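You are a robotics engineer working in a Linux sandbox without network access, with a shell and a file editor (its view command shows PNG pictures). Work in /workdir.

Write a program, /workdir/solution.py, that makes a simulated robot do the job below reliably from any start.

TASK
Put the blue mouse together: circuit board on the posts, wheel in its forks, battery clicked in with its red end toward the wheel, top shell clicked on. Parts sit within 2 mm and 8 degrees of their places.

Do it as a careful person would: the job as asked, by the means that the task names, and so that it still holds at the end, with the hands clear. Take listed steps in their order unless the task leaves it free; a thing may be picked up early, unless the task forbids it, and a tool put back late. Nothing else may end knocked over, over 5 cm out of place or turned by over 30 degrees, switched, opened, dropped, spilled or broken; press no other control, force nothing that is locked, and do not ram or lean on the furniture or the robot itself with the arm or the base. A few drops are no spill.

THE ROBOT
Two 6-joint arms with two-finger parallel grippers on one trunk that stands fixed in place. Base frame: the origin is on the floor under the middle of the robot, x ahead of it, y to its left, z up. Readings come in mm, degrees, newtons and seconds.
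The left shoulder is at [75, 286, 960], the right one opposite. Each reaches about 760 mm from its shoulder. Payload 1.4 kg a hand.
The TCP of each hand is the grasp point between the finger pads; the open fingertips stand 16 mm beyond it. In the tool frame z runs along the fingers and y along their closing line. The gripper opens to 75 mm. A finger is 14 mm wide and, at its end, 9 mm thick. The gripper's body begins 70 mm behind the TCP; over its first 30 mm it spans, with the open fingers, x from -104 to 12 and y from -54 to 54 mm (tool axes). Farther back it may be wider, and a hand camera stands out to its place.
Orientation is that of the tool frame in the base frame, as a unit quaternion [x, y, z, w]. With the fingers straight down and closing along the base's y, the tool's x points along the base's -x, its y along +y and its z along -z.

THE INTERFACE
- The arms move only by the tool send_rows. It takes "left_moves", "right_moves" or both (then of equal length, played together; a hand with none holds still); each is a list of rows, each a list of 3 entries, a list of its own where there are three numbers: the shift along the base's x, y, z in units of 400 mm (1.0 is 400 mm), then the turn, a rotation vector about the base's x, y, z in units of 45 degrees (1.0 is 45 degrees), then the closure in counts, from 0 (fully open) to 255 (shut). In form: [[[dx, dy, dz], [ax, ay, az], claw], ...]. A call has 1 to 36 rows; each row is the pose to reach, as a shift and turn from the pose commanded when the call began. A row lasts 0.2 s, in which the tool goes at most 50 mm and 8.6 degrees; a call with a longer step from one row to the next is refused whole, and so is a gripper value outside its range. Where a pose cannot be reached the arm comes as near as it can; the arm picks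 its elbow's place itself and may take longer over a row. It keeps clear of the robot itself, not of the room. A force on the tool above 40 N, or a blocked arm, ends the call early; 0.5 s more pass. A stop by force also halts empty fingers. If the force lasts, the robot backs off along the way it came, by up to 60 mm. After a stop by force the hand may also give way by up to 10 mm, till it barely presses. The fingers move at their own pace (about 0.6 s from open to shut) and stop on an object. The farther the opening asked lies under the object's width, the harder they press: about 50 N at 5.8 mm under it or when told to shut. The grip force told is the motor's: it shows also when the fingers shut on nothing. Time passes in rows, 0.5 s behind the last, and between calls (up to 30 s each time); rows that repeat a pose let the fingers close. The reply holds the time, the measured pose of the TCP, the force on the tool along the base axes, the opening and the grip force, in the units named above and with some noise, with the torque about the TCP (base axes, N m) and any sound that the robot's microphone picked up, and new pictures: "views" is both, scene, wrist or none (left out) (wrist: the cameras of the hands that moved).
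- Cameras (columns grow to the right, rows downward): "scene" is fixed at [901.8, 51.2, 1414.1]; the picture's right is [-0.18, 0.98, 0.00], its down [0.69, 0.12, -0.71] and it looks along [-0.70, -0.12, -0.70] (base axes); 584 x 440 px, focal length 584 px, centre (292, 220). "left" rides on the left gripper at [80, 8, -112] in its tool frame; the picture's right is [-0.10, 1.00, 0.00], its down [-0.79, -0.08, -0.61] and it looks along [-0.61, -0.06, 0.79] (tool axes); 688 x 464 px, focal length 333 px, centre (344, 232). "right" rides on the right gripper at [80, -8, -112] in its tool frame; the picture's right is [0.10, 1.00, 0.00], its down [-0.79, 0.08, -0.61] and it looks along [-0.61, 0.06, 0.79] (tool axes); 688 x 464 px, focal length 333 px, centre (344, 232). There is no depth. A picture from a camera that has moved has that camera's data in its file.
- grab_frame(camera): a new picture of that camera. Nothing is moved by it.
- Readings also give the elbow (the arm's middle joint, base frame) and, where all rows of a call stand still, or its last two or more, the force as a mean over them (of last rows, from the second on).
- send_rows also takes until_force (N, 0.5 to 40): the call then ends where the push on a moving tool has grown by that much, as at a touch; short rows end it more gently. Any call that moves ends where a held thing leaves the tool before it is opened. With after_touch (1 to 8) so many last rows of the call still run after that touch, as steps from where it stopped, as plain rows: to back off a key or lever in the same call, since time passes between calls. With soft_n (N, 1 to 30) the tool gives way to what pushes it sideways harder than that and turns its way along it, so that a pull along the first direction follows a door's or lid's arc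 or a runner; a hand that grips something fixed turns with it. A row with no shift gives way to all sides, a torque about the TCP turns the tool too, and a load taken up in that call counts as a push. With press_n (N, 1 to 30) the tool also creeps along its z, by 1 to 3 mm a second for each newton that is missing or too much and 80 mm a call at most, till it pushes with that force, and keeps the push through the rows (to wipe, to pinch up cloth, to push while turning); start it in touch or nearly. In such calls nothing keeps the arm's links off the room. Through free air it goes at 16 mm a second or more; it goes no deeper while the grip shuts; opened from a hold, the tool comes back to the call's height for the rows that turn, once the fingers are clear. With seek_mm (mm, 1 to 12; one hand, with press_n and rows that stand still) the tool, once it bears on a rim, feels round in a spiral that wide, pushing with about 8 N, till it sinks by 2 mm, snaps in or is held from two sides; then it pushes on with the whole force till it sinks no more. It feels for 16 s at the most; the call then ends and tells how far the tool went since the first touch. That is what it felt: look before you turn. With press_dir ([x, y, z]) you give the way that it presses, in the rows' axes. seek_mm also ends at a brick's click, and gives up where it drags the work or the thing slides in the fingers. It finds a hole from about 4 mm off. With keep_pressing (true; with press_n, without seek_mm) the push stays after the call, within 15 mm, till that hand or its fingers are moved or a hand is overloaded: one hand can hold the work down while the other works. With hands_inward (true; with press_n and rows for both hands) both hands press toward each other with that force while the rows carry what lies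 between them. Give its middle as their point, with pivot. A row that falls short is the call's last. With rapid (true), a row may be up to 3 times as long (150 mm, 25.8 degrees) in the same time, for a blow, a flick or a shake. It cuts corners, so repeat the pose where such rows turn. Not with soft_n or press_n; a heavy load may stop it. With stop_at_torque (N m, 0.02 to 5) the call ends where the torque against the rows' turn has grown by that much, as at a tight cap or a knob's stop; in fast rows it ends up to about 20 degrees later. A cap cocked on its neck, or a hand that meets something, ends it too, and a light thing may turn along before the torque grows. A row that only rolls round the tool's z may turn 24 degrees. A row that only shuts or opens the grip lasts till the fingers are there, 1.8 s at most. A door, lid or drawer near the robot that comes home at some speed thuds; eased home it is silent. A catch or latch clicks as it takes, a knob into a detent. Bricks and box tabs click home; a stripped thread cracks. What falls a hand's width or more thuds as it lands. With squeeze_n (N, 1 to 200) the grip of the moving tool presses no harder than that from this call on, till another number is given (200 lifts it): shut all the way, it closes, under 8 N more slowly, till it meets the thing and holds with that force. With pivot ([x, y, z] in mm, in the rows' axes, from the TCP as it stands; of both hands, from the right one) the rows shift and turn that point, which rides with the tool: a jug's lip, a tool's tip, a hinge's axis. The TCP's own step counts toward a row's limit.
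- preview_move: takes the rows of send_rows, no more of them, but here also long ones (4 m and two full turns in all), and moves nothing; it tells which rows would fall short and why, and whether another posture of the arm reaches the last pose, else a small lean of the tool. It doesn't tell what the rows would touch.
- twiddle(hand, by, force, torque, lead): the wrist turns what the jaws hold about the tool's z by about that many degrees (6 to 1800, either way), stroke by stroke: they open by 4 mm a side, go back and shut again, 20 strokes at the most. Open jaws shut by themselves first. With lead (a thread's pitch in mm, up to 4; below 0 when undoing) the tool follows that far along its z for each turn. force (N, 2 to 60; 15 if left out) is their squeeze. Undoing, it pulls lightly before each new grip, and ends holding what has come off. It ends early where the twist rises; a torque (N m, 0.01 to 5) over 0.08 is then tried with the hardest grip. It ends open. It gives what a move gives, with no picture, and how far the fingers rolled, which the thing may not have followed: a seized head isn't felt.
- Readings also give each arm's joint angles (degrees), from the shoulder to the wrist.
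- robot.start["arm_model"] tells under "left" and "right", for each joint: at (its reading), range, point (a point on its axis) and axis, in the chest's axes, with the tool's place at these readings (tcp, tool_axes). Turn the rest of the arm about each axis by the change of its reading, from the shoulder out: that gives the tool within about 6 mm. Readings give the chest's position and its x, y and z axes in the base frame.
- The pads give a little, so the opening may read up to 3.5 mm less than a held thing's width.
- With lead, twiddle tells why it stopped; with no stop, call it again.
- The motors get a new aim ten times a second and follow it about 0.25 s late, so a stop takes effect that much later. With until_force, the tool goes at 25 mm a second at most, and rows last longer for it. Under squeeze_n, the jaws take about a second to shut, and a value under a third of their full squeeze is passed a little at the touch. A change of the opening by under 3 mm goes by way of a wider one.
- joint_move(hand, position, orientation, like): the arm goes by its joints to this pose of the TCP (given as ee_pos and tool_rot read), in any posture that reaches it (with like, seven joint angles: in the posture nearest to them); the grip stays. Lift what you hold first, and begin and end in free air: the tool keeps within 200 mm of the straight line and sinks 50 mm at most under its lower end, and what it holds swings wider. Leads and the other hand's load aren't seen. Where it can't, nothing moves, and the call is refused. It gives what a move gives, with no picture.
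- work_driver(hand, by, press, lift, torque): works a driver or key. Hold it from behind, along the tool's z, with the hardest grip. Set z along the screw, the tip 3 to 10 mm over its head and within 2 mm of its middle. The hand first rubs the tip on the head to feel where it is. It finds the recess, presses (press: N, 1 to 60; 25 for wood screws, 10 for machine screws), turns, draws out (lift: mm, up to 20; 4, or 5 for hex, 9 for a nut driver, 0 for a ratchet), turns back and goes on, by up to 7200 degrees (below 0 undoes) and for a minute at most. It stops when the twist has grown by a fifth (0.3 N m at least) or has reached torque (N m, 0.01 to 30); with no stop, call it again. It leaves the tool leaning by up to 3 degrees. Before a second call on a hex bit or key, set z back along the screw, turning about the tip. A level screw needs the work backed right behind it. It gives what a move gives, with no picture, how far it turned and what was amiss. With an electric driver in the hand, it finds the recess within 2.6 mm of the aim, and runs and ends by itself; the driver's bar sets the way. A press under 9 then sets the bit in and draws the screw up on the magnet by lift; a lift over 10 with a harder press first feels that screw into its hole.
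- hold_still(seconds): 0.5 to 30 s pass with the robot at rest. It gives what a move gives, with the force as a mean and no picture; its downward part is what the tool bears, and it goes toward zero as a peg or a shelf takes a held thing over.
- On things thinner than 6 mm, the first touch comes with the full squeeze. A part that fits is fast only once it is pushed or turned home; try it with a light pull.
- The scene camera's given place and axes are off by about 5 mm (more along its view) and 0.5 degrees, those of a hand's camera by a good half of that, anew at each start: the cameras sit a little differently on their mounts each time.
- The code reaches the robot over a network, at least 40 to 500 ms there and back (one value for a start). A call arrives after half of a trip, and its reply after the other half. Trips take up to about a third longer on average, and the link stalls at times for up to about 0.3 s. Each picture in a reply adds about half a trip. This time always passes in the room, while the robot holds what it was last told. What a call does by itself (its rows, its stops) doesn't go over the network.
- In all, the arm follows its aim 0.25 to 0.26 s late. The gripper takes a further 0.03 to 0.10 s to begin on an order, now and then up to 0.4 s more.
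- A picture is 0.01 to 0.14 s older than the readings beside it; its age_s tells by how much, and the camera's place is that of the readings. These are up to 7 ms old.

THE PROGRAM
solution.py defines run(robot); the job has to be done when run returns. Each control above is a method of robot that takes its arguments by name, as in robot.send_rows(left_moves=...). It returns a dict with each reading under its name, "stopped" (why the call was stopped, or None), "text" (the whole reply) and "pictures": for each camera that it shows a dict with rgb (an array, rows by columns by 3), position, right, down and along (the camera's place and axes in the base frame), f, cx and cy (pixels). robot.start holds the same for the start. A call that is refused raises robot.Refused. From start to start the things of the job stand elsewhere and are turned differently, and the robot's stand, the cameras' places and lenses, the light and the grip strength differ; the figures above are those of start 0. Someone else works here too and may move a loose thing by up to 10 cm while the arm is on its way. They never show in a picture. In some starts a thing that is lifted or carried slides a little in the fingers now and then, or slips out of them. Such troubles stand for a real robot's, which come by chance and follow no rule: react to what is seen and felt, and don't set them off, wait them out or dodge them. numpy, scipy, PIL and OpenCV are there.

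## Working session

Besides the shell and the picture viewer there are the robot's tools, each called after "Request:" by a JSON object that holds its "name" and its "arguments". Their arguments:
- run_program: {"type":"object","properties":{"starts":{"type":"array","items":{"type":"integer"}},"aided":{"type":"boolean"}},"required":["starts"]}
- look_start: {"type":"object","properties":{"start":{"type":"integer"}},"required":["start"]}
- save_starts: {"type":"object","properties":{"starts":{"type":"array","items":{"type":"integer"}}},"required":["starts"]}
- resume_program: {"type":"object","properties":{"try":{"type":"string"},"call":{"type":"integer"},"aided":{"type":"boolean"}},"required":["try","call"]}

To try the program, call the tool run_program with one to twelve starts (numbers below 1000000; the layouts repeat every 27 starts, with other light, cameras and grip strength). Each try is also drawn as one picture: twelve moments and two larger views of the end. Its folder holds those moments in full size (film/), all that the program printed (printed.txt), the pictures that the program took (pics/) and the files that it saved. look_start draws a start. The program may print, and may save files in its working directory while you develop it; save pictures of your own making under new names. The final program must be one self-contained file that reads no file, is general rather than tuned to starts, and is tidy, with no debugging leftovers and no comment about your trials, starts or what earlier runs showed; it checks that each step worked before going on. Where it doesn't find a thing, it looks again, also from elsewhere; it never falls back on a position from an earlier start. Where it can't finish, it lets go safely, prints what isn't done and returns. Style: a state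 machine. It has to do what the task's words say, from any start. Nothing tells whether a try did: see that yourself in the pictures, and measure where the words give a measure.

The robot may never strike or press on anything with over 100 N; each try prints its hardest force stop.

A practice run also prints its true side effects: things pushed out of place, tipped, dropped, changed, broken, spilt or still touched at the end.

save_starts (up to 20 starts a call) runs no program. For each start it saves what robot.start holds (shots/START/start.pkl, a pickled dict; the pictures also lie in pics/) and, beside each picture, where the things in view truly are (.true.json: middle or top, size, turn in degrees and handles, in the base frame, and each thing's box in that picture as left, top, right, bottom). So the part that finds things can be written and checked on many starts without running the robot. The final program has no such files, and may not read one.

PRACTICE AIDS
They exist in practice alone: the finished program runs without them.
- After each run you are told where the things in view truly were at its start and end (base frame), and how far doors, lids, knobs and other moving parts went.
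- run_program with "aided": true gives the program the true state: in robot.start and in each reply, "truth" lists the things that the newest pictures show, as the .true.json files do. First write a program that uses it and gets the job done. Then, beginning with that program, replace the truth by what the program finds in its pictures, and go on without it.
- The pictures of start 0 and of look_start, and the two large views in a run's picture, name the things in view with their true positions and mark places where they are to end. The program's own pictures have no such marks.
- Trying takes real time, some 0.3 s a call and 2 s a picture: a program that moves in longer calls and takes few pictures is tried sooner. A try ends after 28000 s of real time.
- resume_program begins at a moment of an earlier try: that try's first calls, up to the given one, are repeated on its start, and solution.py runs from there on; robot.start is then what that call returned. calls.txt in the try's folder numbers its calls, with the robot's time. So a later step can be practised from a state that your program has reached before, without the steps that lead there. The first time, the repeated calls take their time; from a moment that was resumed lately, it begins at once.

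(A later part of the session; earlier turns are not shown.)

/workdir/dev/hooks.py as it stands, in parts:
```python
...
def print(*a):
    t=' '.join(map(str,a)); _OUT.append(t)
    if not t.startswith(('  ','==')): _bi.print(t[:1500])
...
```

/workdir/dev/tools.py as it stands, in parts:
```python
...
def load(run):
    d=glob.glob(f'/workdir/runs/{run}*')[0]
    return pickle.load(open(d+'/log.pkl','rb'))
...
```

```bash
cd /workdir && cat src/j_task.py dev/hooks.py dev/build.sh dev/part.sh dev/replay.py dev/lib.py dev/tools.py
```

```text
# ---------------------------------------------------------------- the job

AHEAD = np.array([410, 50, BENCH_HEIGHT])


class Assembly:
    """The state machine. Each state is a method that returns the next one."""

    def __init__(self, robot):
        self.work = Workplace(robot)
        self.belief = self.work.belief
        self.done = []
        self.part = self.grasp = None
        self.setbacks = 0

    def run(self, state=None):
        state = state or self.survey
        while state:
            try:
                state = self.step(state)
            except Trouble as trouble:
                print("Setback:", trouble)
                self.setbacks += 1
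                state = self.find if self.setbacks < 3 and "not seen" in str(trouble) else None

    def step(self, state):
        return state()

    def seat(self, gap=0.0):
        return self.work.place_of(BASE) @ pose(self.part.seat + gap * Z)

    def leads(self, part):
        """Places where the part may be: where it was, then what the scene camera and a sweep of the bench show."""
        work = self.work
        home = work.place_of(BASE)[:3, 3] if BASE in work.known else AHEAD
        if part in work.known:
            work.known.discard(part)
            yield work.place_of(part)[:3, 3]
        for side in sorted(SIDES, key=lambda side: side != work.side):
            work.use(side)
            work.park()
        work.look(scene=True)
        yield from work.patches(part, home, 150)[:3]
        for offset in ((0, 0), (-40, 190), (-40, -190), (110, 0), (-130, 0)):
            work.peer(home + (*offset, 0), 190)
            yield from work.patches(part, home, 150)[:2]

    def search(self, part):
        work, tried = self.work, []
        for lead in self.leads(part):
            if all(np.linalg.norm(lead - place) > 30 for place in tried):
                tried.append(lead)
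                work.peer(lead)
                places = [place for place in work.patches(part, lead, 60) if np.linalg.norm(place - lead) < 130]
                if any(work.identify(part, place) for place in [*places[:2], lead]):
                    work.notice([other for other in ORDER if other not in (part, *self.done)])
                    return
        raise Trouble(f"the {part.name} was not found")

    def survey(self):
        self.search(BASE)
        return self.choose

    def choose(self):
        self.part = next((part for part in ORDER if part not in self.done), None)
        return self.find if self.part else self.finish

    def find(self):
        self.search(self.part)
        return self.plan

    def plan(self):
        work, part = self.work, self.part
        self.grasp, cost = best_grasp(self.belief, part, work.place_of(part), self.seat(),
                                      work.boxes(part, BASE, *self.done), SIDES)
        if not self.grasp:
            raise Trouble("no grasp")
        return self.reach

    def reach(self):
        work, part = self.work, self.part

        def over(gap):
            return work.place_of(part) @ pose(gap * Z) @ self.grasp.tool()

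        work.use(self.grasp.side)
        work.grip(part.width + part.room)
        work.travel(over(HOVER))
        for gap, across, upright in ((HOVER, 4, 6), (20, 1.5, 3), (0, 1, 1.2)):
            work.steer(over(gap), across, upright)
            work.look()
            if not work.spot(part, (0, part.spreads(5, 5))):
                raise Trouble("not seen")
        work.steer(over(0), 1.2, 1.5)
        return self.pick

    def pick(self):
        work, part = self.work, self.part
        work.grip(0)
        self.belief.attach(part.name, work.side)
        frame = self.belief.frames[part.name]
        across = frame[:3, 0] * np.sign(frame[1, 0])
        square = pose(FINGERTIP, turn(np.cross(across, Y))) @ pose(-FINGERTIP) @ frame
        square[1, 3] = 0
        self.belief.put(part.name, square, part.spreads((0.4, 1.5, 1.5), (4, 1.5, 1.5)), work.side)
        work.check(work.shift(pose(35 * Z) @ work.tool))
        work.look()
        if not work.spot(part, (0, part.spreads((1, 5, 5), (12, 3, 3)))):
            raise Trouble("not in hand")
        return self.carry

    def tool_for(self, gap):
        return self.seat(gap) @ inverse(self.belief.frames[self.part.name])

    def glance(self):
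        work, part = self.work, self.part
        work.look()
        work.spot(part, (part.spreads((0.05, 0.2, 0.2), 0.3), part.spreads((1, 5, 5), (12, 3, 3))))
        if work.arm.opening < part.width - 5:
            raise Trouble("not in hand")
        return work.spot(BASE, (0, BASE.spreads((4, 4, 0), (0, 0, 4))))

    def carry(self):
        work, part = self.work, self.part
        work.travel(self.tool_for(max(HOVER, part.entry + 30)))
        self.glance()
        return self.align

    def align(self):
        work, part = self.work, self.part
        for gap, across in ((part.entry + 16, 1.5), (part.entry + 5, 0.6)):
            work.steer(self.tool_for(gap), across, 2.5, 4)
            self.glance()
        work.steer(self.tool_for(gap), 0.5, 3, 4)
        return self.insert

    def insert(self):
        work, part = self.work, self.part
        stuck = 0
        for i in range(30):
            miss = work.miss(self.tool_for(0))
            if miss[2] > -0.5 and not part.clicks or stuck > (14 if part.clicks else 7):
                break
            step = np.r_[0.6 * np.clip(miss[:2], -1.5, 1.5), -2.5]
            reply = work.shift(pose(step) @ work.tool)
            stuck = max(0, stuck + 2.5 + miss[2] - work.miss(self.tool_for(0))[2])
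            if reply["stopped"]:
                break
            if i % 3 == 2:
                self.glance()
        self.glance()
        return self.release

    def release(self):
        work, part = self.work, self.part
        self.belief.attach(part.name, BASE.name)
        self.belief.loosen(part.name, part.spreads(1.5, 3))
        work.grip(part.width + part.room)
        work.check(work.shift(pose(30 * Z) @ work.tool))
        return self.inspect

    def inspect(self):
        work, part = self.work, self.part
        work.look()
        work.spot(BASE, (0, BASE.spreads((4, 4, 0), (0, 0, 4))))
        work.spot(part, (0, part.spreads(4, 8)))
        self.done.append(part)
        return self.choose

    def finish(self):
        self.work.park()


def run(robot):
    Assembly(robot).run()


# ================= development hooks
import pickle as _pk, time as _tm, os as _os, traceback as _tb, re as _re
np.set_printoptions(precision=1, suppress=True, linewidth=170)
RESUME = None
import builtins as _bi
_OUT=[]
def print(*a):
    t=' '.join(map(str,a)); _OUT.append(t)
    if not t.startswith(('  ','==')): _bi.print(t[:1500])
VERBOSE = 1
class _Spy:
    def __init__(s, robot): s._r=robot; s.start=robot.start; s.Refused=robot.Refused; s.calls=0; s.log=[]; s.t=0; s.truth=None
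    def __getstate__(s): return dict(calls=s.calls,t=s.t)
    def __setstate__(s,d): s.__dict__.update(d)
    def __getattr__(s, name):
        if name.startswith('_'): raise AttributeError(name)
        def call(**k):
            s.calls+=1; r=getattr(s._r,name)(**k); s.t=r.get('time_s',s.t); s.last=r
            if r.get('truth'): s.truth=r['truth']
            s.log.append((s.calls,name,k,{a:b for a,b in r.items() if a!='pictures'}))
            extra=[l for l in r['text'].split('\n') if l.strip() and not _re.match(r'(time_s|left_|right_|chest|left joints allow|right joints allow)',l) and name!='grab_frame']
            if extra and (VERBOSE>1 or any(w in ' '.join(extra) for w in ('ound','top','reach','thud','lick','left the'))): print('      #%d'%s.calls,' / '.join(extra)[:400])
            return r
        return call
_D=dict(views=[],looks=[],cur=None,n=0)
def _overlay(pic,model,frame,others,txt,ok):
    c=pic.project(apply(frame,(model.points.min(0)+model.points.max(0))/2)); s=float(np.clip(230/(model.length*pic.focal/max(frame[2,3],50)),1.2,4)); box=np.array([330,280])
    lo=c-box/2/s; im0=(255*(pic.rgb[:,:,::-1]/255.)**.75).astype(np.uint8)
    im=cv2.warpAffine(im0,np.array([[s,0,-lo[0]*s],[0,s,-lo[1]*s]]),(330,280),flags=cv2.INTER_CUBIC)
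    e=Edges(pic,model,frame,others,spacing=2.5)
    if len(e):
        e.scan(3); w=e.match(np.zeros(len(e)),1.2)[1]
        for u,ww in zip((e.pixels-lo)*s,w): cv2.circle(im,tuple(np.round(u*8).astype(int)),6,(0,255,0) if ww>0.2 else (0,0,255),-1,cv2.LINE_AA,3)
    cv2.putText(im,txt,(3,14),0,0.45,(0,0,0),3); cv2.putText(im,txt,(3,14),0,0.45,(0,255,255) if ok else (0,0,255),1)
    _D['views'].append(im)
def _wrap(cls,name):
    def deco(f):
        old=getattr(cls,name); setattr(cls,name,lambda self,*a,**k: f(old,self,*a,**k))
    return deco
_S=[]
@_wrap(Sighting,'__init__')
def _(old,s,*a,**k): old(s,*a,**k); s.taken=False; _S.append(s)
@_wrap(Sighting,'accept')
def _(old,s): old(s); s.taken=True
def _say(s): return '%s%.2f s%.1f d%.1f n%d'%('*' if s.taken else '',s.score,s.surprise,np.linalg.norm(s.fit.frame[:3,3]-s.guess[:3,3]),s.fit.count)
@_wrap(Workplace,'look')
def _(old,w,*a,**k):
    _S.clear(); old(w,*a,**k); _D['n']=w.robot.calls
    raw=w.robot.last['pictures'][w.camera.split()[0]]
    _D['looks'].append(dict(call=w.robot.calls,state=_D['cur'],camera=w.camera,raw=raw,belief=_pk.dumps((w.belief,[p.name for p in w.known]))))
    if VERBOSE: print('    look #%d %s'%(w.robot.calls,w.camera),*['fingers '+_say(s) for s in _S])
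@_wrap(Workplace,'spot')
def _(old,w,part,*a,**k):
    _S.clear(); t=_tm.process_time(); ok=old(w,part,*a,**k)
    s=next((s for s in _S if s.taken),None) or max(_S,key=lambda s:s.score)
    rel=difference(pose(part.seat),w.belief.between(BASE.name,part.name).frame)*[1,1,1,57.3,57.3,57.3] if part.seat and BASE in w.known else w.place_of(part)[:3,3]
    if VERBOSE: print('      %-13s'%part.name,'ok ' if ok else 'NO ',' | '.join(map(_say,_S)),rel,'%.1fs'%(_tm.process_time()-t))
    _overlay(w.picture,part.model,s.fit.frame,s.others,'#%d %s %s'%(_D['n'],_D['cur'],_say(s)),ok)
    return ok
_recognise=recognise
def recognise(picture,camera,part,place,others=()):
    t=_tm.process_time(); f=_recognise(picture,camera,part,place,others)
    if VERBOSE: print('      recognise',part.name,place,'%.2f n%d'%(f.score,f.count),(camera@f.frame)[:3,3],'%.1fs'%(_tm.process_time()-t))
    _overlay(picture,part.model,f.frame,others,'#%d recog %.2f'%(_D['n'],f.score),f.score>part.sure)
    return f
@_wrap(Workplace,'shift')
def _(old,w,goal,*a,**k):
    before=w.tool; m=w.miss(goal); r=old(w,goal,*a,**k); a=w.arm
    if VERBOSE: print('    shift #%d'%w.robot.calls,'asked',m,'went',apply(w.tool,FINGERTIP)-apply(before,FINGERTIP),'twist %.1f'%(np.linalg.norm(difference(w.tool,goal)[3:])/DEG),'lead',a.aim[:3,3]-a.forward(a.joints)[0][:3,3],'F',a.force,'op',a.opening,r['stopped'] or '')
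    return r
@_wrap(Workplace,'travel')
def _(old,w,goal,*a,**k):
    r=old(w,goal,*a,**k); a=w.arm
    if VERBOSE: print('    travel #%d'%w.robot.calls,w.side,goal[:3,3],'miss',w.miss(goal),'q',np.round(a.joints/DEG),'F',a.force)
    return r
@_wrap(Workplace,'grip')
def _(old,w,o,*a,**k):
    r=old(w,o,*a,**k)
    if VERBOSE: print('    grip #%d %.1f ->'%(w.robot.calls,o),w.arm.opening,w.robot.last[w.side+'_grasp_force'],'F',w.arm.force)
    return r
class _P(_pk.Pickler):
    def persistent_id(s,o):
        if isinstance(o,Part): return 'part:'+o.name
        if isinstance(o,_Spy): return 'spy'
        if isinstance(o,Picture): return 'none'
        if isinstance(o,type) and globals().get(o.__name__) is o: return 'cls:'+o.__name__
class _U(_pk.Unpickler):
    def persistent_load(s,k):
        if k=='spy': return s.spy
        if k=='none': return None
        if k.startswith('cls:'): return globals()[k[4:]]
        return next(p for p in globals().values() if isinstance(p,Part) and 'part:'+p.name==k)
def _dump(o):
    import io; b=io.BytesIO(); _P(b).dump(o); return b.getvalue()
class _Pk:
    dumps=staticmethod(_dump); dump=staticmethod(_pk.dump); load=staticmethod(_pk.load)
_pk=_Pk
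_CK={}
@_wrap(Assembly,'step')
def _(old,m,state):
    spy=m.work.robot; _D['cur']=state.__name__
    print('== %s %s  #%d t=%.0f cpu=%.0f'%(state.__name__,m.part.name if m.part else '',spy.calls,spy.t,_tm.process_time()-_D['t0']),
          *([(m.grasp.side,m.grasp.facing,m.grasp.pitch,m.grasp.lean,m.grasp.shift)] if state.__name__=='reach' else []))
    _CK[spy.calls]=(state.__name__,_dump(m))
    return old(m,state)
def run(robot):
    import io
    spy=_Spy(robot); _D.update(views=[],looks=[],t0=_tm.process_time()); _CK.clear()
    try:
        if RESUME:
            name,data=_pk.load(open(RESUME[0],'rb'))[RESUME[1]]; u=_U(io.BytesIO(data)); u.spy=spy; m=u.load(); spy.calls=RESUME[1]
            m.run(getattr(m,RESUME[2] if len(RESUME)>2 else name))
        else: Assembly(spy).run()
    except Exception: print(_tb.format_exc())
    print('END calls %d t=%.0f cpu=%.0f'%(spy.calls,spy.t,_tm.process_time()-_D['t0']))
    open('detail.txt','w').write('\n'.join(_OUT)+'\n'); _OUT.clear()
    _pk.dump(dict(looks=_D['looks'],log=spy.log,start=robot.start),open('log.pkl','wb')); _pk.dump(_CK,open('ck.pkl','wb'))
    v=_D['views']
    for k in range(0,len(v),20):
        ims=v[k:k+20]; ims+=[np.zeros_like(ims[0])]*(-len(ims)%5)
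        cv2.imwrite('fits%d.jpg'%(k//20),np.vstack([np.hstack(ims[i:i+5]) for i in range(0,len(ims),5)]),[1,88])
#!/bin/bash
# build.sh [dev [extra python lines]]
cd /workdir
if [ "$1" = dev ]; then cat src/[a-z]_*.py dev/hooks.py > solution.py; shift; for l in "$@"; do echo "$l" >> solution.py; done
else cat src/[a-z]_*.py > solution.py; fi
python3 -c "import ast;ast.parse(open('solution.py').read())" && wc -l solution.py
#!/bin/bash
# part.sh RUN from-regex to-regex
sed -n "/$2/,/$3/p" /workdir/runs/$1*/detail.txt | grep -v "^    look" | sed 's/  */ /g; s/\[ /[/g' | cut -c1-${4:-160}
from lib import *
import io
class _Spy: pass
class _U(pickle.Unpickler):
    def persistent_load(s,k):
        if k in('spy','none'): return None
        if k.startswith('cls:'): return globals()[k[4:]]
        return next(p for p in PART.values() if 'part:'+p.name==k)
def looks(run):
    L=load(run); out={}
    for l in L['looks']:
        l['belief'],l['known']=_U(io.BytesIO(l['belief'])).load(); l['pic']=Picture(l['raw']); out[l['call']]=l
    return out
def d6(a,b): return difference(a,b)*[1,1,1,57.3,57.3,57.3]
import glob as _g
for _f in sorted(_g.glob('/workdir/src/[a-z]_*.py')): exec(compile(open(_f).read(),_f,'exec'))
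from tools import *
np.set_printoptions(precision=2,suppress=True,linewidth=170)
class Fake:
    def __init__(s,start): s.start=start
def shot(i): return pickle.load(open(f'/workdir/shots/{i}/start.pkl','rb'))
import json
NAMES={'mouse circuit board':'board','orange scroll wheel':'wheel','mouse battery':'battery','blue top shell':'top','mouse bottom shell':'base','shallow service tray':'tray'}
def truth(i):
    th={}
    for c in ('left','right','scene'):
        for t in json.load(open(f'/workdir/shots/{i}/pics/000_{c}.true.json'))['things']:
            if t['name'] in NAMES: th[NAMES[t['name']]]=t
    w=th['wheel']; B=pose(w['centre'],turn(w['yaw']*DEG*Z))@pose([70,-35,-13])
    out=dict(base=B,wheel=B@pose([-70,35,13]),battery=B@pose([72,0,7]),top=B@pose([135,0,0]),tub=B@pose([-62,188,-4]))
    if 'top' in th: out['top']=pose(np.array(th['top']['centre'])-[0,0,14],turn(th['top']['yaw']*DEG*Z))
    b=th['board']; out['board']=pose(b['centre'],turn(b['yaw']*DEG*Z))@pose([0,0,-9]); out['tilt']=b['tilt']
    return out
def overlay(pic,placed,s=2,centre=None,box=None,gamma=.75,spacing=2.0):
    im0=(255*(pic.rgb[:,:,::-1]/255.)**gamma).astype(np.uint8)
    if centre is None: lo=np.array([0.,0]); size=pic.size*s
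    else: lo=np.asarray(centre)-np.array(box)/2/s; size=np.array(box)
    im=cv2.warpAffine(im0,np.array([[s,0,-lo[0]*s],[0,s,-lo[1]*s]]),tuple(int(v) for v in size),flags=cv2.INTER_CUBIC)
    for k,(m,f) in enumerate(placed):
        e=Edges(pic,m,f,placed[:k]+placed[k+1:],spacing=spacing)
        if not len(e): continue
        e.scan(3); w=e.match(np.zeros(len(e)),1.2)[1]
        for u,ww in zip((e.pixels-lo)*s,w): cv2.circle(im,tuple(np.round(u*8).astype(int)),6,(0,255,0) if ww>0.2 else (0,0,255),-1,cv2.LINE_AA,3)
    return im
PART=dict(base=BASE,board=BOARD,wheel=WHEEL,battery=BATTERY,top=TOP)
import pickle, numpy as np, cv2, glob
def load(run):
    d=glob.glob(f'/workdir/runs/{run}*')[0]
    return pickle.load(open(d+'/log.pkl','rb'))
def pics(log):
    out=[]
    for l in log:
        for c,p in l['rep'].get('pictures',{}).items():
            out.append((l['tag'],c,p))
    return out
def bgr(p): return np.ascontiguousarray(p['rgb'][:,:,::-1])
def proj(p,X):
    X=np.atleast_2d(X)-p['position']
    z=X@p['along']
    return np.stack([p['cx']+p['f']*(X@p['right'])/z,p['cy']+p['f']*(X@p['down'])/z],1)
def crop(im,c,w,h,s,interp=cv2.INTER_CUBIC):
    M=np.array([[s,0,-(c[0]-w/2)*s],[0,s,-(c[1]-h/2)*s]],float)
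    return cv2.warpAffine(im,M,(int(w*s),int(h*s)),flags=interp)
def sheet(ims,n,name):
    h=max(i.shape[0] for i in ims); w=max(i.shape[1] for i in ims)
    ims=[cv2.copyMakeBorder(i if i.ndim==3 else cv2.cvtColor(i,cv2.COLOR_GRAY2BGR),0,h-i.shape[0],0,w-i.shape[1],cv2.BORDER_CONSTANT) for i in ims]
    while len(ims)%n: ims.append(np.zeros_like(ims[0]))
    cv2.imwrite(f'/workdir/view/{name}.png',np.vstack([np.hstack(ims[i:i+n]) for i in range(0,len(ims),n)]))
def label(im,t):
    im=im.copy(); cv2.putText(im,t,(4,16),0,0.55,(0,0,0),3); cv2.putText(im,t,(4,16),0,0.55,(0,255,255),1); return im
```

```bash
cd /workdir && cat src/b_mesh.py; ls runs; ls runs/017*; cat dev/t7.py; cat dev/fric.py dev/kin.py
```

```text
# ---------------------------------------------------------------- models of the things

class Model:
    """A coloured triangle mesh made of closed solids."""

    def __init__(self):
        self.points, self.faces, self.colours, self.lines = np.zeros((0, 3)), [], [], []

    def solid(self, points, faces, colours):
        faces = np.array(faces)
        if np.linalg.det((points - points.mean(0))[faces]).sum() < 0:
            faces = faces[:, ::-1]
        self.faces += list(faces + len(self.points))
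        self.colours += colours
        self.points = np.vstack([self.points, points])

    def loft(self, rings, colours):
        """Joins rings of points and caps both ends; one colour, or one per cap and band."""
        n, last = len(rings[0]), len(rings) - 1
        colours = colours if isinstance(colours, list) else [colours] * (last + 2)
        faces = [(0, i + 1, i) for i in range(1, n - 1)]
        paint = [colours[0]] * (n - 2)
        for k, i in itertools.product(range(last), range(n)):
            a, b = k * n + i, k * n + (i + 1) % n
            faces += [(a, b, b + n), (a, b + n, a + n)]
            paint += [colours[k + 1]] * 2
        faces += [(last * n, last * n + i, last * n + i + 1) for i in range(1, n - 1)]
        self.solid(np.vstack(rings).astype(float), faces, paint + [colours[-1]] * (n - 2))

    def box(self, xs, ys, zs, colour):
        corners = [(xs[0], ys[0]), (xs[1], ys[0]), (xs[1], ys[1]), (xs[0], ys[1])]
        self.loft([at_height(corners, z) for z in zs], colour)

    def lathe(self, origin, axis, profile, colours, sides=20):
        """A solid of revolution; the profile holds (radius, place along the axis)."""
        u = np.roll(axis, 1)
        ring = circle(1 / np.sqrt(np.sinc(2 / sides)), sides) @ np.array([u, np.cross(axis, u)])
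        self.loft([np.asarray(origin) + r * ring + h * axis for r, h in profile], colours)

    def plate(self, loops, span, colour, axes=(0, 1, 2)):
        """An outline with holes (these run the other way round), drawn out over a span."""
        flat = np.vstack(loops).astype(float)
        contours = [np.float32(loop) for loop in loops]
        cap = []
        for face in Delaunay(flat).simplices:
            middle = tuple(flat[face].mean(0))
            if sum(cv2.pointPolygonTest(c, middle, False) > 0 for c in contours) == 1:
                cap.append(face)
        n, first = len(flat), 0
        faces = [f[::-1] for f in cap] + [f + n for f in cap]
        for loop in loops:
            for i in range(len(loop)):
                a, b = first + i, first + (i + 1) % len(loop)
                faces += [(a, b, b + n), (a, b + n, a + n)]
            first += len(loop)
        points = np.zeros((2 * n, 3))
        points[:, list(axes)] = np.vstack([at_height(flat, h) for h in span])
        self.solid(points, faces, [colour] * len(faces))

    def seam(self, points):
        """A thin dark line on the surface."""
        first = len(self.points)
        self.lines += [(first + i, first + i + 1) for i in range(len(points) - 1)]
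        self.points = np.vstack([self.points, points])

    def finish(self, exact=None):
        """Finds the edges. Points that are not exact only hide what lies behind them."""
        self.faces, self.colours = np.array(self.faces), np.array(self.colours, float)
        a, b, c = self.points[self.faces].transpose(1, 0, 2)
        self.normals = unit(np.cross(b - a, c - a))
        shared = {}
        for index, face in enumerate(self.faces.tolist()):
            for i in range(3):
                shared.setdefault(tuple(sorted((face[i], face[i - 1]))), []).append(index)
        shared = {ends: sides for ends, sides in shared.items()
                  if len(sides) == 2 and (exact is None or exact[list(ends)].all())}
        self.edges, self.sides = np.array(list(shared)), np.array(list(shared.values()))
        one, two = self.sides.T
        self.sharp = ((self.normals[one] * self.normals[two]).sum(1) < np.cos(38 * DEG)) | (
            self.colours[one] != self.colours[two]).any(1)
        self.lines = np.array(self.lines, int).reshape(-1, 2)
        self.length = np.ptp(self.points, axis=0).max()
        return self


def at_height(flat, z):
    return np.c_[np.asarray(flat, float), np.broadcast_to(z, len(flat))]


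def circle(radius, sides, centre=(0, 0)):
    angles = np.arange(sides) * 2 * np.pi / sides
    return np.c_[np.cos(angles), np.sin(angles)] * radius + centre


def mirrored(half):
    """A closed outline from its right half, which is listed from back to front."""
    half = np.asarray(half, float)
    return np.vstack([half, half[::-1] * (-1, 1)])


def rounded(xs, ys, radius, steps=3):
    corners = [(xs[1] - radius, ys[1] - radius), (xs[0] + radius, ys[1] - radius),
               (xs[0] + radius, ys[0] + radius), (xs[1] - radius, ys[0] + radius)]
    return np.array([np.add(corner, (radius * np.cos(a), radius * np.sin(a)))
                     for k, corner in enumerate(corners)
                     for a in (k + np.linspace(0, 1, steps + 1)) * np.pi / 2])


003_start7
004_start0
005_start11
006_start24
007_start5
008_start8
009_start8
010_start24
011_start24
012_start24
013_start15
014_start21
015_start21
016_start15
017_start15
017_start21
runs/017_start15:
calls.txt
ck.pkl
detail.txt
film
film.png
fits0.jpg
fits1.jpg
fits2.jpg
fits3.jpg
fits4.jpg
fits5.jpg
log.pkl
pics
printed.txt
solution.py

runs/017_start21:
calls.txt
ck.pkl
detail.txt
film
film.png
fits0.jpg
fits1.jpg
fits2.jpg
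fits3.jpg
fits4.jpg
log.pkl
pics
printed.txt
solution.py
from lib import *
import time
for i in range(27):
    s=shot(i); T=truth(i); arms={h:Arm(Fake(s),h) for h in ('left','right')}
    B=Belief(arms,np.eye(4),[])
    out='%2d'%i; t0=time.time()
    for n in ('board','wheel','battery','top'):
        p=PART[n]
        boxes=[BEAM,(T['tub'],np.array([-62,-62,0]),np.array([62,62,54]))]+[(T[m],PART[m].low,PART[m].high) for m in ('wheel','battery','top')[('board','wheel','battery','top').index(n):]]
        g,c=best_grasp(B,p,T[n],T['base']@pose(p.seat),boxes,arms)
        out+=' | %-7s'%n+(' %-5s %2d p%3d l%2d s%3d c%4.1f'%(g.side,g.facing,g.pitch,g.lean,g.shift,c) if g else ' NONE'+' '*24)
    print(out,'%.0fs'%(time.time()-t0))
from tools import *
from shapes import *
from kin import Kin,J6
np.set_printoptions(precision=2,suppress=True,linewidth=170)
L=load('005'); st=L[0]['rep']; h='left'; K=Kin(st,h)
def T(r): return pose(r[h+'_ee_pos'],Rotation.from_quat(r[h+'_tool_rot']).as_matrix())
C=T(st); qm=np.radians(np.array(st[h+'_joint angles'])[J6]); qc=qm.copy()
n=0
for l in L[1:]:
    r=l['rep']
    if l.get('hand')!=h and l['tag']!='dither': continue
    if 'rows' in l: dp,dr=np.array(l['rows'][-1][0])*400,np.array(l['rows'][-1][1])*45
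    elif 'dp' in l: dp,dr=l['dp'],l['dr']
    else: dp=dr=np.zeros(3)
    C=pose(C[:3,3]+dp,turn(np.radians(dr))@C[:3,:3])
    M=T(r); q0=np.radians(np.array(r[h+'_joint angles'])[J6])
    q,_=K.ik(M[:3,3],M[:3,:3],q0); qcn,_=K.ik(C[:3,3],C[:3,:3],q0)
    n+=1
    if n<16 or 29<n<44 or 61<n<84: print('%7s'%l['tag'],'dcmd',np.degrees(qcn-qc),'dq',np.degrees(q-qm),'lag',np.degrees(qcn-q))
    qm,qc=q,qcn
import numpy as np
from scipy.spatial.transform import Rotation as Rot
J6 = [0, 1, 3, 4, 5, 6]
def rotvec(v):
    a = np.linalg.norm(v)
    if a < 1e-12: return np.eye(3)
    x, y, z = v / a
    K = np.array([[0, -z, y], [z, 0, -x], [-y, x, 0]])
    return np.eye(3) + np.sin(a) * K + (1 - np.cos(a)) * K @ K
def logrot(R): return Rot.from_matrix(R).as_rotvec()
class Kin:
    def __init__(s, start, h):
        m = start['arm_model'][h]
        c = np.array(start['chest position']); A = np.array(start['chest axes']).T
        s.at = np.radians(np.array(m['at'])[J6]); s.rng = np.radians(np.array(m['range'])[J6])
        s.pt = np.array(m['point'])[J6] @ A.T + c
        s.ax = np.array(m['axis'])[J6] @ A.T
        s.ax /= np.linalg.norm(s.ax, axis=1)[:, None]
        s.p0 = A @ np.array(m['tcp']) + c
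        s.R0 = Rot.from_matrix(A @ np.array(m['tool_axes']).T).as_matrix()
    def fk(s, q, jac=False):
        R = np.eye(3); t = np.zeros(3); P = []; Ax = []
        for i in range(6):
            P.append(R @ s.pt[i] + t); Ax.append(R @ s.ax[i])
            r = rotvec(s.ax[i] * (q[i] - s.at[i]))
            t = t + R @ (s.pt[i] - r @ s.pt[i]); R = R @ r
        p = R @ s.p0 + t
        if not jac: return p, R @ s.R0
        P = np.array(P); Ax = np.array(Ax)
        return p, R @ s.R0, np.vstack([np.cross(Ax, p - P).T, Ax.T]), P
    def ik(s, p, R, q0, margin=0.0):
        q = np.array(q0, float); W = np.array([1, 1, 1, 300, 300, 300.])
        lo = s.rng[:, 0] + margin; hi = s.rng[:, 1] - margin
        for i in range(60):
            p1, R1, J, _ = s.fk(q, True)
            e = np.r_[p - p1, logrot(R @ R1.T)] * W
            if np.linalg.norm(e) < 1e-3: break
            J = J * W[:, None]
            dq = np.linalg.solve(J.T @ J + 25 * np.eye(6), J.T @ e)
            dq *= min(1, 0.4 / np.abs(dq).max())
            q = np.clip(q + dq, lo, hi)
        return q, np.linalg.norm(e)
```

View /workdir/start0/pics/000_scene.png

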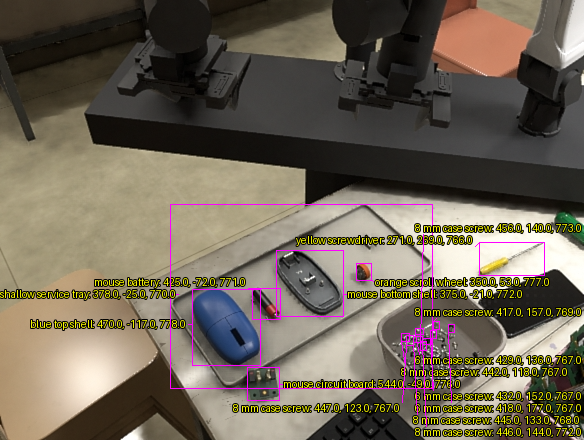

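```bash
cd /workdir && sed -n '/== carry battery/,/== find top/p' runs/017_start15/detail.txt | sed 's/  */ /g; s/\[ /[/g' | cut -c1-190; cat runs/017_start15/printed.txt | tail -30 | cut -c1-300
```

```text
== carry battery #98 t=216 cpu=99
 travel #99 left [358.9 41.1 833.6] miss [0. -1.7 -1.2] q [35. 35. 93. 51. 88. 82.] F [1.5 0.7 -0.4]
 look #100 left camera
 battery ok *0.41 s0.1 d0.1 n119 | 0.41 s0.1 d0.1 n119 [-1.6 1. 46.1 -0.2 0.4 -0.2] 1.1s
 bottom shell ok *0.57 s1.3 d2.1 n530 | 0.57 s0.6 d2.1 n532 [374.8 58.2 767.7] 2.6s
== align battery #100 t=219 cpu=103
 shift #101 asked [-1.1 -2. -15.4] went [1. -2.7 -13.2] twist 0.5 lead [-1.7 -1.1 -3.2] F [0.1 0.2 0. ] op 12.6 
 shift #102 asked [-2. 0.5 -3.4] went [-2.7 0.2 -4.7] twist 0.2 lead [-1. -0.8 -2. ] F [0.4 0.2 -0.7] op 12.6 
 look #103 left camera
 battery ok *0.31 s0.5 d0.1 n118 | 0.35 s1.0 d4.8 n116 [-0.4 -1.1 27.9 0. -0.2 -0.3] 1.1s
 bottom shell ok *0.52 s0.9 d0.6 n512 | 0.53 s0.2 d0.6 n512 [374.6 58.4 767.7] 2.9s
 shift #104 asked [0.6 0.2 -9. ] went [1.6 -0.3 -7.8] twist 0.2 lead [-1.5 -0.3 -3.1] F [0.1 -0.2 0.8] op 12.6 
 shift #105 asked [-0.8 0.5 0. ] went [-1.2 0.4 -0.6] twist 0.2 lead [-1.1 -0.2 -2.5] F [0.8 -0.9 0.7] op 12.6 
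 look #106 left camera
 battery ok *0.28 s0.5 d0.1 n116 | 0.30 s2.0 d4.5 n100 [-0.5 -0.4 19.6 -0. -0.2 -0.4] 0.9s
 bottom shell ok *0.52 s0.8 d0.3 n504 | 0.52 s0.4 d0.4 n504 [374.8 58.3 767.7] 2.6s
 shift #107 asked [0.8 0.1 0. ] went [0.2 0.3 -0.6] twist 0.1 lead [-0.4 -0.5 -1.7] F [1.1 -0.7 -0.2] op 12.6 
 shift #108 asked [0.5 -0.1 0. ] went [-0.1 0.1 -0.1] twist 0.0 lead [0.3 -0.8 -1.6] F [-0.1 -0.4 0.1] op 12.6 
 shift #109 asked [0.6 -0.2 0. ] went [0. -0.3 -0.3] twist 0.0 lead [0.9 -0.7 -1.4] F [-0.7 1. 0.6] op 12.6 
 shift #110 asked [0.6 0. 0. ] went [0.1 0. 0.1] twist 0.0 lead [1.4 -0.6 -1.5] F [-0.2 1.6 1.2] op 12.6 
== insert battery #110 t=241 cpu=111
 shift #111 asked [0.3 -0. -2.5] went [1.6 -0.4 -2.9] twist 0.1 lead [0.2 -0.2 -1.1] F [-0.4 0. 0.8] op 12.6 
 shift #112 asked [-0.6 0.3 -2.5] went [-0.1 -0.4 -1.4] twist 0.1 lead [-0.3 0.5 -2.2] F [0.4 1.1 0.1] op 12.6 
 shift #113 asked [-0.5 0.5 -2.5] went [-0.3 0.9 -2.4] twist 0.0 lead [-0.5 0.1 -2.4] F [-0.2 0. 0.6] op 12.6 
 look #114 left camera
 battery ok *0.29 s0.5 d0.2 n119 | 0.30 s0.5 d1.4 n120 [0.3 -0.3 11.8 -0.2 -0.2 -0.6] 1.2s
 bottom shell ok *0.55 s1.1 d0.5 n499 | 0.55 s0.2 d0.5 n501 [374.9 58.3 767.8] 2.9s
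 shift #115 asked [0.1 0.4 -2.5] went [0.9 -0.1 -0.9] twist 0.1 lead [-1. 1. -4.] F [0.2 -0.3 0.5] op 12.6 
 shift #116 asked [-0.5 0.5 -2.5] went [0.1 0.2 -3.8] twist 0.1 lead [-1.6 1.3 -2.7] F [-0.2 0.5 0.4] op 12.6 
 shift #117 asked [-0.6 0.4 -2.5] went [-0.5 0.3 -1.2] twist 0.1 lead [-1.7 1.4 -4. ] F [0.2 0. 1.6] op 12.6 
 look #118 left camera
 battery ok *0.29 s0.5 d0.2 n92 | 0.30 s0.6 d3.0 n92 [0.5 -0. 5.5 -0.2 -0.3 -0.7] 1.1s
 bottom shell ok *0.55 s2.6 d0.9 n515 | 0.55 s0.6 d1.0 n515 [374.6 58.3 767.5] 3.0s
 shift #119 asked [-0.5 -0.1 -2.5] went [0.1 -0.2 -0.4] twist 0.1 lead [-2.1 1.6 -5.8] F [0.7 -0.4 3.1] op 12.6 
 shift #120 asked [-0.5 0. -2.5] went [-0.2 -0.3 -0.7] twist 0.1 lead [-2.5 2. -7.6] F [-0.4 0.7 3.4] op 12.6 
 shift #121 asked [-0.4 0.2 -2.5] went [0. -0.1 -0.6] twist 0.1 lead [-2.9 2.4 -9.5] F [-0.2 0. 3.7] op 12.6 
 look #122 left camera
 battery ok *0.31 s0.3 d0.1 n88 | 0.34 s0.7 d3.3 n88 [0.9 -0.1 3.8 -0.2 -0.6 -0.9] 1.2s
 bottom shell ok *0.55 s3.5 d1.1 n520 | 0.56 s0.7 d1.2 n519 [374.4 58.5 767.2] 3.3s
 shift #123 asked [-0.5 -0. -2.5] went [0.6 -0.5 -0.3] twist 0.2 lead [-4. 3. -11.5] F [0.8 0.4 5.3] op 12.6 
 shift #124 asked [-0.9 0.3 -2.5] went [-0.3 -0.5 -1.8] twist 0.3 lead [-4.5 3.7 -12.3] F [0.5 -0.2 4.4] op 12.6 
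 #125 heard: snap
 shift #125 asked [-0.7 0.5 -2.5] went [-0.2 -0.2 -1.2] twist 0.3 lead [-5. 4.4 -13.6] F [0.2 -0.3 4.2] op 12.6 
 look #126 left camera
 battery ok *0.24 s0.4 d0.1 n75 | 0.29 s0.5 d2.0 n74 [1.3 -0.5 0.3 -0.3 -1.3 -1. ] 1.3s
 bottom shell ok *0.49 s4.3 d1.7 n539 | 0.49 s0.7 d1.7 n537 [374. 58.6 766.5] 3.4s
 shift #127 asked [-0.5 0. -2.5] went [0.2 -0.2 -0.8] twist 0.2 lead [-5.4 4.8 -15.1] F [0.8 -0.1 6.1] op 12.6 
 look #128 left camera
 battery ok *0.27 s0.3 d0.1 n80 | 0.29 s0.4 d1.4 n80 [0.7 0.4 -0.6 -0.2 -1.4 -1. ] 1.1s
 bottom shell ok *0.52 s2.6 d0.7 n542 | 0.52 s0.5 d0.8 n540 [373.8 58.6 766.3] 2.8s
== release battery #128 t=277 cpu=134
 grip #129 25.9 -> 26.0 0.1 F [0. 0.6 1.4]
 shift #130 asked [0. 0. 30.] went [-7.9 6.2 11.9] twist 2.0 lead [2.1 -1.9 2.6] F [0.4 0.3 -0.4] op 26.0 
== inspect battery #130 t=285 cpu=134
 look #131 left camera fingers 0.37 s0.7 d0.2 n244
 bottom shell NO 0.21 s5.2 d4.2 n599 | 0.46 s2.3 d6.8 n650 [373.8 58.6 766.3] 2.9s
 battery NO 0.20 s4.9 d8.3 n134 | 0.22 s2.1 d8.7 n130 [0.5 0.8 -0.5 -0.2 -1.4 -1. ] 0.8s
== choose battery #131 t=285 cpu=138
== find top shell #131 t=285 cpu=138
END calls 189 t=416 cpu=195
```

```bash
cd /workdir && sed -n '/== carry top/,/END/p' runs/017_start21/detail.txt | sed 's/  */ /g; s/\[ /[/g' | cut -c1-190
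```

```text
== carry top shell #137 t=352 cpu=129
 travel #138 right [445.2 53.2 843.2] miss [1.9 -0.3 5.2] q [41. 48. 69. 40. 88. -2.] F [2.2 1.3 0. ]
 look #139 right camera
 top shell ok *0.44 s0.7 d0.1 n328 | 0.45 s0.2 d0.2 n329 [-0.9 -1. 50.2 -0.6 0.5 0.5] 1.5s
 bottom shell ok *0.48 s3.6 d2.0 n347 | 0.51 s1.2 d2.0 n346 [448. 57.1 761.2] 2.6s
== align top shell #139 t=358 cpu=134
 shift #140 asked [1.9 -0.8 -7. ] went [2.3 -0.8 -3.4] twist 0.3 lead [0.6 0.1 1.5] F [1.1 0.5 0.3] op 56.3 
 shift #141 asked [-0.4 -0. -3.3] went [-0.9 -0.2 -2.7] twist 0.0 lead [1.1 0.2 1. ] F [0.4 -0.3 0. ] op 56.3 
 look #142 right camera
 top shell ok *0.45 s0.5 d0.1 n329 | 0.45 s0.2 d0.1 n328 [0.6 0.2 42.1 0.4 0.1 -0.3] 1.6s
 bottom shell ok *0.51 s1.7 d0.4 n331 | 0.52 s0.6 d0.3 n355 [447.8 57.2 761.2] 3.0s
 shift #143 asked [-0.6 0.5 -10.6] went [-0.5 1.5 -5.9] twist 0.5 lead [0.2 -0.5 -3.2] F [1.1 -0.6 1. ] op 56.3 
 shift #144 asked [-0.1 -0.9 -5.3] went [-0.6 -1.6 -5.3] twist 0.1 lead [0.7 0.2 -3.3] F [-0.7 0.1 0.2] op 56.3 
 shift #145 asked [0.5 0.6 0. ] went [-0.4 -0.1 -3. ] twist 0.3 lead [1.5 0.8 -0.3] F [-2. -1.4 0.7] op 56.3 
 shift #146 asked [0.8 0.6 0. ] went [1.6 1.2 0.9] twist 0.2 lead [0.8 0.3 -1.1] F [-0.9 -1.6 -0.7] op 56.3 
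 look #147 right camera
 top shell ok *0.42 s0.4 d0.2 n328 | 0.42 s0.1 d0.3 n329 [0.8 1.2 28.8 0.7 0. 0.1] 1.7s
 bottom shell ok *0.46 s1.3 d0.2 n385 | 0.46 s1.2 d0.5 n406 [447.9 57.6 761.5] 3.3s
 shift #148 asked [-1. -0.3 0. ] went [-0.9 0.4 0.2] twist 0.1 lead [-0.1 -0.2 -1.1] F [-0.2 0.2 -0.4] op 56.3 
 shift #149 asked [-0.2 -0.6 0. ] went [-0.5 -1. -1.1] twist 0.2 lead [0.1 0.2 -0.1] F [0.5 -0.1 0.5] op 56.3 
== insert top shell #149 t=386 cpu=144
 shift #150 asked [-0. 0.2 -2.5] went [-0.1 0.8 -0.8] twist 0.2 lead [0.1 -0.4 -1.8] F [0. 0.5 -0.2] op 56.3 
 shift #151 asked [-0. -0.2 -2.5] went [0.5 0.3 -1.4] twist 0.1 lead [-0.4 -0.9 -2.9] F [-0.1 0.2 -0.5] op 56.3 
 shift #152 asked [-0.3 -0.4 -2.5] went [-0.1 -0.3 -2.4] twist 0.2 lead [-0.5 -1. -2.9] F [-0.1 -1.3 0.2] op 56.3 
 look #153 right camera
 top shell ok *0.38 s0.3 d0.2 n327 | 0.38 s0.1 d0.2 n327 [0.1 1. 23.4 1.2 0. 0.2] 1.7s
 bottom shell ok *0.40 s1.4 d0.5 n377 | 0.40 s1.0 d0.4 n380 [447.8 58. 761.8] 3.3s
 shift #154 asked [-0.7 -0.2 -2.5] went [-1.5 -0.4 -2.4] twist 0.1 lead [-0.3 -0.9 -2.8] F [0.5 0.4 0. ] op 56.3 
 shift #155 asked [0.2 0.1 -2.5] went [-0.2 -0. -3.7] twist 0.2 lead [0. -0.8 -1.8] F [1.1 -0.6 1. ] op 56.3 
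 shift #156 asked [0.3 0.1 -2.5] went [0.3 0.1 -1. ] twist 0.1 lead [0. -0.7 -3.3] F [-0.9 0.6 0.5] op 56.3 
 look #157 right camera
 top shell ok *0.35 s0.4 d0.2 n328 | 0.36 s0.1 d0.4 n343 [0.8 0.3 16.4 1.3 -0. 0.2] 1.3s
 bottom shell ok *0.32 s0.8 d0.4 n302 | 0.32 s0.5 d0.6 n306 [447.9 58. 761.8] 2.7s
 shift #158 asked [-0.3 0.2 -2.5] went [-1.3 0.2 -2.5] twist 0.2 lead [-0. -0.4 -3.1] F [-1.1 -1. 0.4] op 56.3 
 shift #159 asked [0.4 0.1 -2.5] went [0.9 0.3 -2.5] twist 0.1 lead [-0.5 -0.7 -3.1] F [-0.6 0.8 -0.2] op 56.3 
 shift #160 asked [-0.1 -0.1 -2.5] went [-0.3 -0.3 -1.9] twist 0.1 lead [-0.2 -0.5 -3.7] F [-0.2 -0.7 -0.1] op 56.3 
 look #161 right camera
 top shell ok *0.36 s0.3 d0.1 n318 | 0.36 s0.1 d0.1 n318 [0.6 0.3 9.5 1.4 -0.1 0.3] 1.5s
 bottom shell ok *0.35 s0.8 d0.3 n230 | 0.36 s0.5 d0.6 n235 [447.9 57.8 761.8] 3.2s
 shift #162 asked [-0.3 0.1 -2.5] went [-1. 0.3 -3. ] twist 0.1 lead [-0.3 -0.5 -2.9] F [0. 0.3 0.7] op 56.3 
 shift #163 asked [0.3 -0.1 -2.5] went [1.2 0.6 -1.2] twist 0.3 lead [-1.2 -1.2 -4.2] F [-0.7 0. 0.4] op 56.3 
 shift #164 asked [-0.4 -0.5 -2.5] went [0.2 0.3 -0.4] twist 0.0 lead [-1.8 -1.9 -6.3] F [0.8 0.1 1.5] op 56.3 
 look #165 right camera
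 top shell ok *0.37 s0.2 d0.0 n312 | 0.37 s0.1 d0.1 n301 [0.3 2. 4.9 1.6 -0.2 0.3] 1.5s
 bottom shell ok *0.42 s1.3 d0.7 n176 | 0.43 s0.3 d0.8 n176 [447.9 57.9 761.4] 2.8s
 shift #166 asked [-0.7 -0.4 -2.5] went [-1.2 -0.5 -2.4] twist 0.1 lead [-1.9 -1.9 -6.2] F [1. 1. 2.8] op 56.3 
 shift #167 asked [-0. -0.1 -2.5] went [-0.1 0.3 -0.1] twist 0.1 lead [-1.8 -2.3 -8.7] F [1.6 0.1 3.4] op 56.3 
 shift #168 asked [0.1 -0.3 -2.5] went [0.4 0. 0.1] twist 0.3 lead [-2.2 -2.6 -11.2] F [0.8 1.3 4.8] op 56.3 
 look #169 right camera
 top shell ok *0.33 s0.3 d0.1 n312 | 0.34 s0.4 d1.6 n253 [0.5 1.4 1.8 1.8 -0.2 0.3] 1.5s
 bottom shell ok *0.41 s1.8 d1.1 n169 | 0.42 s0.7 d1.4 n168 [447.9 57.6 761. ] 2.4s
 shift #170 asked [-0.3 -0.2 -2.5] went [-0.3 0.8 0.1] twist 0.3 lead [-2.9 -3.4 -13.3] F [0.8 0.9 5.7] op 56.3 
 look #171 right camera
 top shell ok *0.35 s1.2 d0.2 n298 | 0.35 s0.1 d0.1 n300 [-0.1 1.7 1.5 1.7 -0.2 0.3] 1.5s
 bottom shell ok *0.42 s1.9 d1.1 n180 | 0.43 s0.6 d1.2 n178 [447.8 57.5 760.7] 2.9s
== release top shell #171 t=438 cpu=172
 grip #172 64.0 -> 64.8 0.1 F [-0.7 -0.9 1.2]
 shift #173 asked [0. 0. 30.] went [-4. -4.4 15.4] twist 1.6 lead [1.8 1.8 4.6] F [-0.7 -0.6 -0.4] op 64.8 
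== inspect top shell #173 t=447 cpu=172
 look #174 right camera fingers *0.69 s1.9 d0.9 n256
 bottom shell ok *0.54 s1.6 d1.5 n109 | 0.58 s0.5 d1.7 n105 [447.6 57.3 760.8] 2.6s
 top shell ok *0.39 s0.6 d0.5 n308 | 0.39 s0.2 d0.5 n308 [0.3 0.8 1.3 0.1 0.2 0.5] 1.2s
== choose top shell #174 t=447 cpu=177
== finish #174 t=447 cpu=177
 travel #175 right [250. -310. 980.] miss [0. -1.1 -0.8] q [-3. -7. 109. 81. 90. -1.] F [0.5 0.3 -0.2]
END calls 175 t=457 cpu=177
```

View /workdir/runs/017_start15/fits3.jpg

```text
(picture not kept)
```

```bash
cd /workdir && cat dev/bench.py dev/t4.py dev/t5.py; cd dev; python3 - <<'E'
from replay import *
import glob
for d in sorted(glob.glob('/workdir/runs/01*')):
    try:
        L=pickle.load(open(d+'/log.pkl','rb')); print(d,len(L['looks']),len(L['log']))
    except Exception as e: print(d,e)
E
```

```text
from lib import *
import sys,time
M=dict(base=bottom_shell(),board=circuit_board(),wheel=scroll_wheel(),battery=battery_cell(),top=top_shell())
REF=[r for f in sorted(glob.glob('ref0*.pkl')) for r in pickle.load(open(f,'rb'))]
class FB:
    def __init__(s,f,c): s.f,s.c=f,c
    def between(s,a,b): return Link(s.f,None)
    def doubt(s,l): return s.c
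rng=np.random.default_rng(0)
for name in sys.argv[2:]:
    res=[]; t0=time.time()
    for run,tag,n,pp,f,op,hf,sc in REF:
        if n!=name: continue
        pic=Picture(pp)
        if not pic.contains(pic.project(apply(f,M[n].points))).mean()>.85: continue
        ang={'wheel':(0,3,4),'battery':(3,0,4)}.get(n,(3,3,4))
        if sys.argv[1]=='wild': ang=(15,15,90) if n=='board' else (*ang[:2],90)
        C=spreads((10,10,7),ang); st=rng.normal(size=6)*np.sqrt(np.diag(C))
        g=nudge(nudge(f,st*[1,1,1,1,1,0]),st*[0,0,0,0,0,1])
        s=Sighting(FB(g,C),pic,'c',n,M[n],[(gripper(op),hf)]).around()
        d=difference(f,s.fit.frame); 
        if n=='wheel': d[3:]=np.cross(f[:3,0],s.fit.frame[:3,0])
        if n=='battery': d[3:]=f[:3,1]-s.fit.frame[:3,1]
        e=np.linalg.norm(np.cross(s.fit.frame[:3,3]-f[:3,3],unit(f[:3,3])))
        ok=e<.8 and np.linalg.norm(d[3:])<.12
        res.append((ok,s.score,sc,np.linalg.norm(d[:3]),np.linalg.norm(d[3:])/DEG))
        if not ok: print('  miss',run,tag,'%.2f vs %.2f'%(s.score,sc),d*[1,1,1,57,57,57],st*[1,1,1,57,57,57])
    r=np.array(res); g=r[:,0]>0; print(name,int(g.sum()),'of',len(r),'score',np.percentile(r[g,1],[0,10,50]),'err',np.percentile(r[g,3],[50,90]),'ang',np.percentile(r[g,4],[50,90]),'%.2fs'%((time.time()-t0)/len(r)))
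from lib import *
import sys,time
M=dict(base=bottom_shell(),board=circuit_board(),wheel=scroll_wheel(),battery=battery_cell(),top=top_shell())
REF=[]
run,i=sys.argv[1],int(sys.argv[2])
L=load(run); st=L[0]['rep']; arms={h:Arm(Fake(st),h) for h in ('left','right')}
B=Belief(arms,Picture(st['pictures']['scene']).frame,list(M)+['left fingers','right fingers']); T=truth(i)
if i==11: T['board']=pose([256,269,769],turn(27*DEG*Z)@turn(-13*DEG*X))
if i==24: T['board']=pose([274,204,760],turn(-29*DEG*Z))
if i==0: del M['board']
if i in(5,24): M={'board':M['board']}

for n in M: B.put(n,pose(-760*Z)@T[n],spreads((6,6,.3),(.2,.2,3)) if n in('base','top') else spreads((6,6,3),{'wheel':(0,3,3),'battery':(3,0,3),'board':(5,5,3)}[n]),'bench')
for h in arms: B.put(h+' fingers',np.eye(4),np.zeros((6,6)),h)
for l in L[1:]:
    r=l['rep']
    if l['tag'].startswith('other'): r={k:v for k,v in r.items() if k!='pictures'}
    for h in arms:
        if h+'_ee_pos' in r: arms[h].read(r)
    for h,pp in r.get('pictures',{}).items():
        if h=='scene': continue
        pic=Picture(pp); a=arms[h]; a.sharpen(pic.frame@inverse(a.mount)); B.advance(h); cam=h+' camera'
        G=gripper(a.opening); out='%16s'%l['tag']; t0=time.time()
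        for n in [h+' fingers']+list(M):
            m=G if 'fingers' in n else M[n]; f=B.between(cam,n).frame
            if 'fingers' not in n and (not pic.contains(pic.project(f[:3,3]),15) or f[2,3]>270): continue
            s=Sighting(B,pic,cam,n,m,[] if 'fingers' in n else [(G,B.between(cam,h).frame)]).nearby().around()
            d=np.linalg.norm(s.fit.frame[:3,3]-f[:3,3]); ok=s.score>dict(base=.5,wheel=.3).get(n,.4) and s.surprise<6 and s.fit.count>40
            out+=' | %s %.2f s%.1f d%.1f%s'%(n[-7:],s.score,s.surprise,d,'' if ok else ' NO')
            if ok:
                s.accept()
                if 'fingers' not in n and s.fit.count>100: REF.append((run,l['tag'],n,pp,B.between(cam,n).frame,a.opening,B.between(cam,h).frame,s.score))
        print(out,'%.1fs'%(time.time()-t0))
for h in arms: print(h,np.degrees(B.errors[h]),difference(arms[h].mount,B.frames[h+' camera'])*[1,1,1,57,57,57])
if 'base' in M:
  for n in M: print(n,difference(T[n],B[n])*[1,1,1,57,57,57],difference(inverse(T['base'])@T[n],B.between('base',n).frame)*[1,1,1,57,57,57])
pickle.dump(REF,open(f'ref{run}.pkl','wb'))
from lib import *
for i in range(27):
    pic=Picture(shot(i)['pictures']['scene']); T=truth(i); out='%2d'%i
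    for n,p in PART.items():
        c=blobs(pic,pic.frame,p); true=apply(T[n],p.centre)
        c.sort(key=lambda x:x[0]+(np.linalg.norm(x[1]-T['base'][:3,3])/150 if n!='base' else 0))
        k=[j for j,(m,pl) in enumerate(c) if np.linalg.norm(pl-true)<32]
        out+=' | %s %s/%d'%(n,'%d m%.1f d%2.0f'%(k[0],c[k[0]][0],np.linalg.norm(c[k[0]][1]-true)) if k else '-- NONE --',len(c))
    print(out)
/workdir/runs/010_start24 6 17
/workdir/runs/011_start24 35 116
/workdir/runs/012_start24 11 41
/workdir/runs/013_start15 10 30
/workdir/runs/014_start21 22 112
/workdir/runs/015_start21 32 249
/workdir/runs/016_start15 12 37
/workdir/runs/017_start15 55 189
/workdir/runs/017_start21 54 175
```

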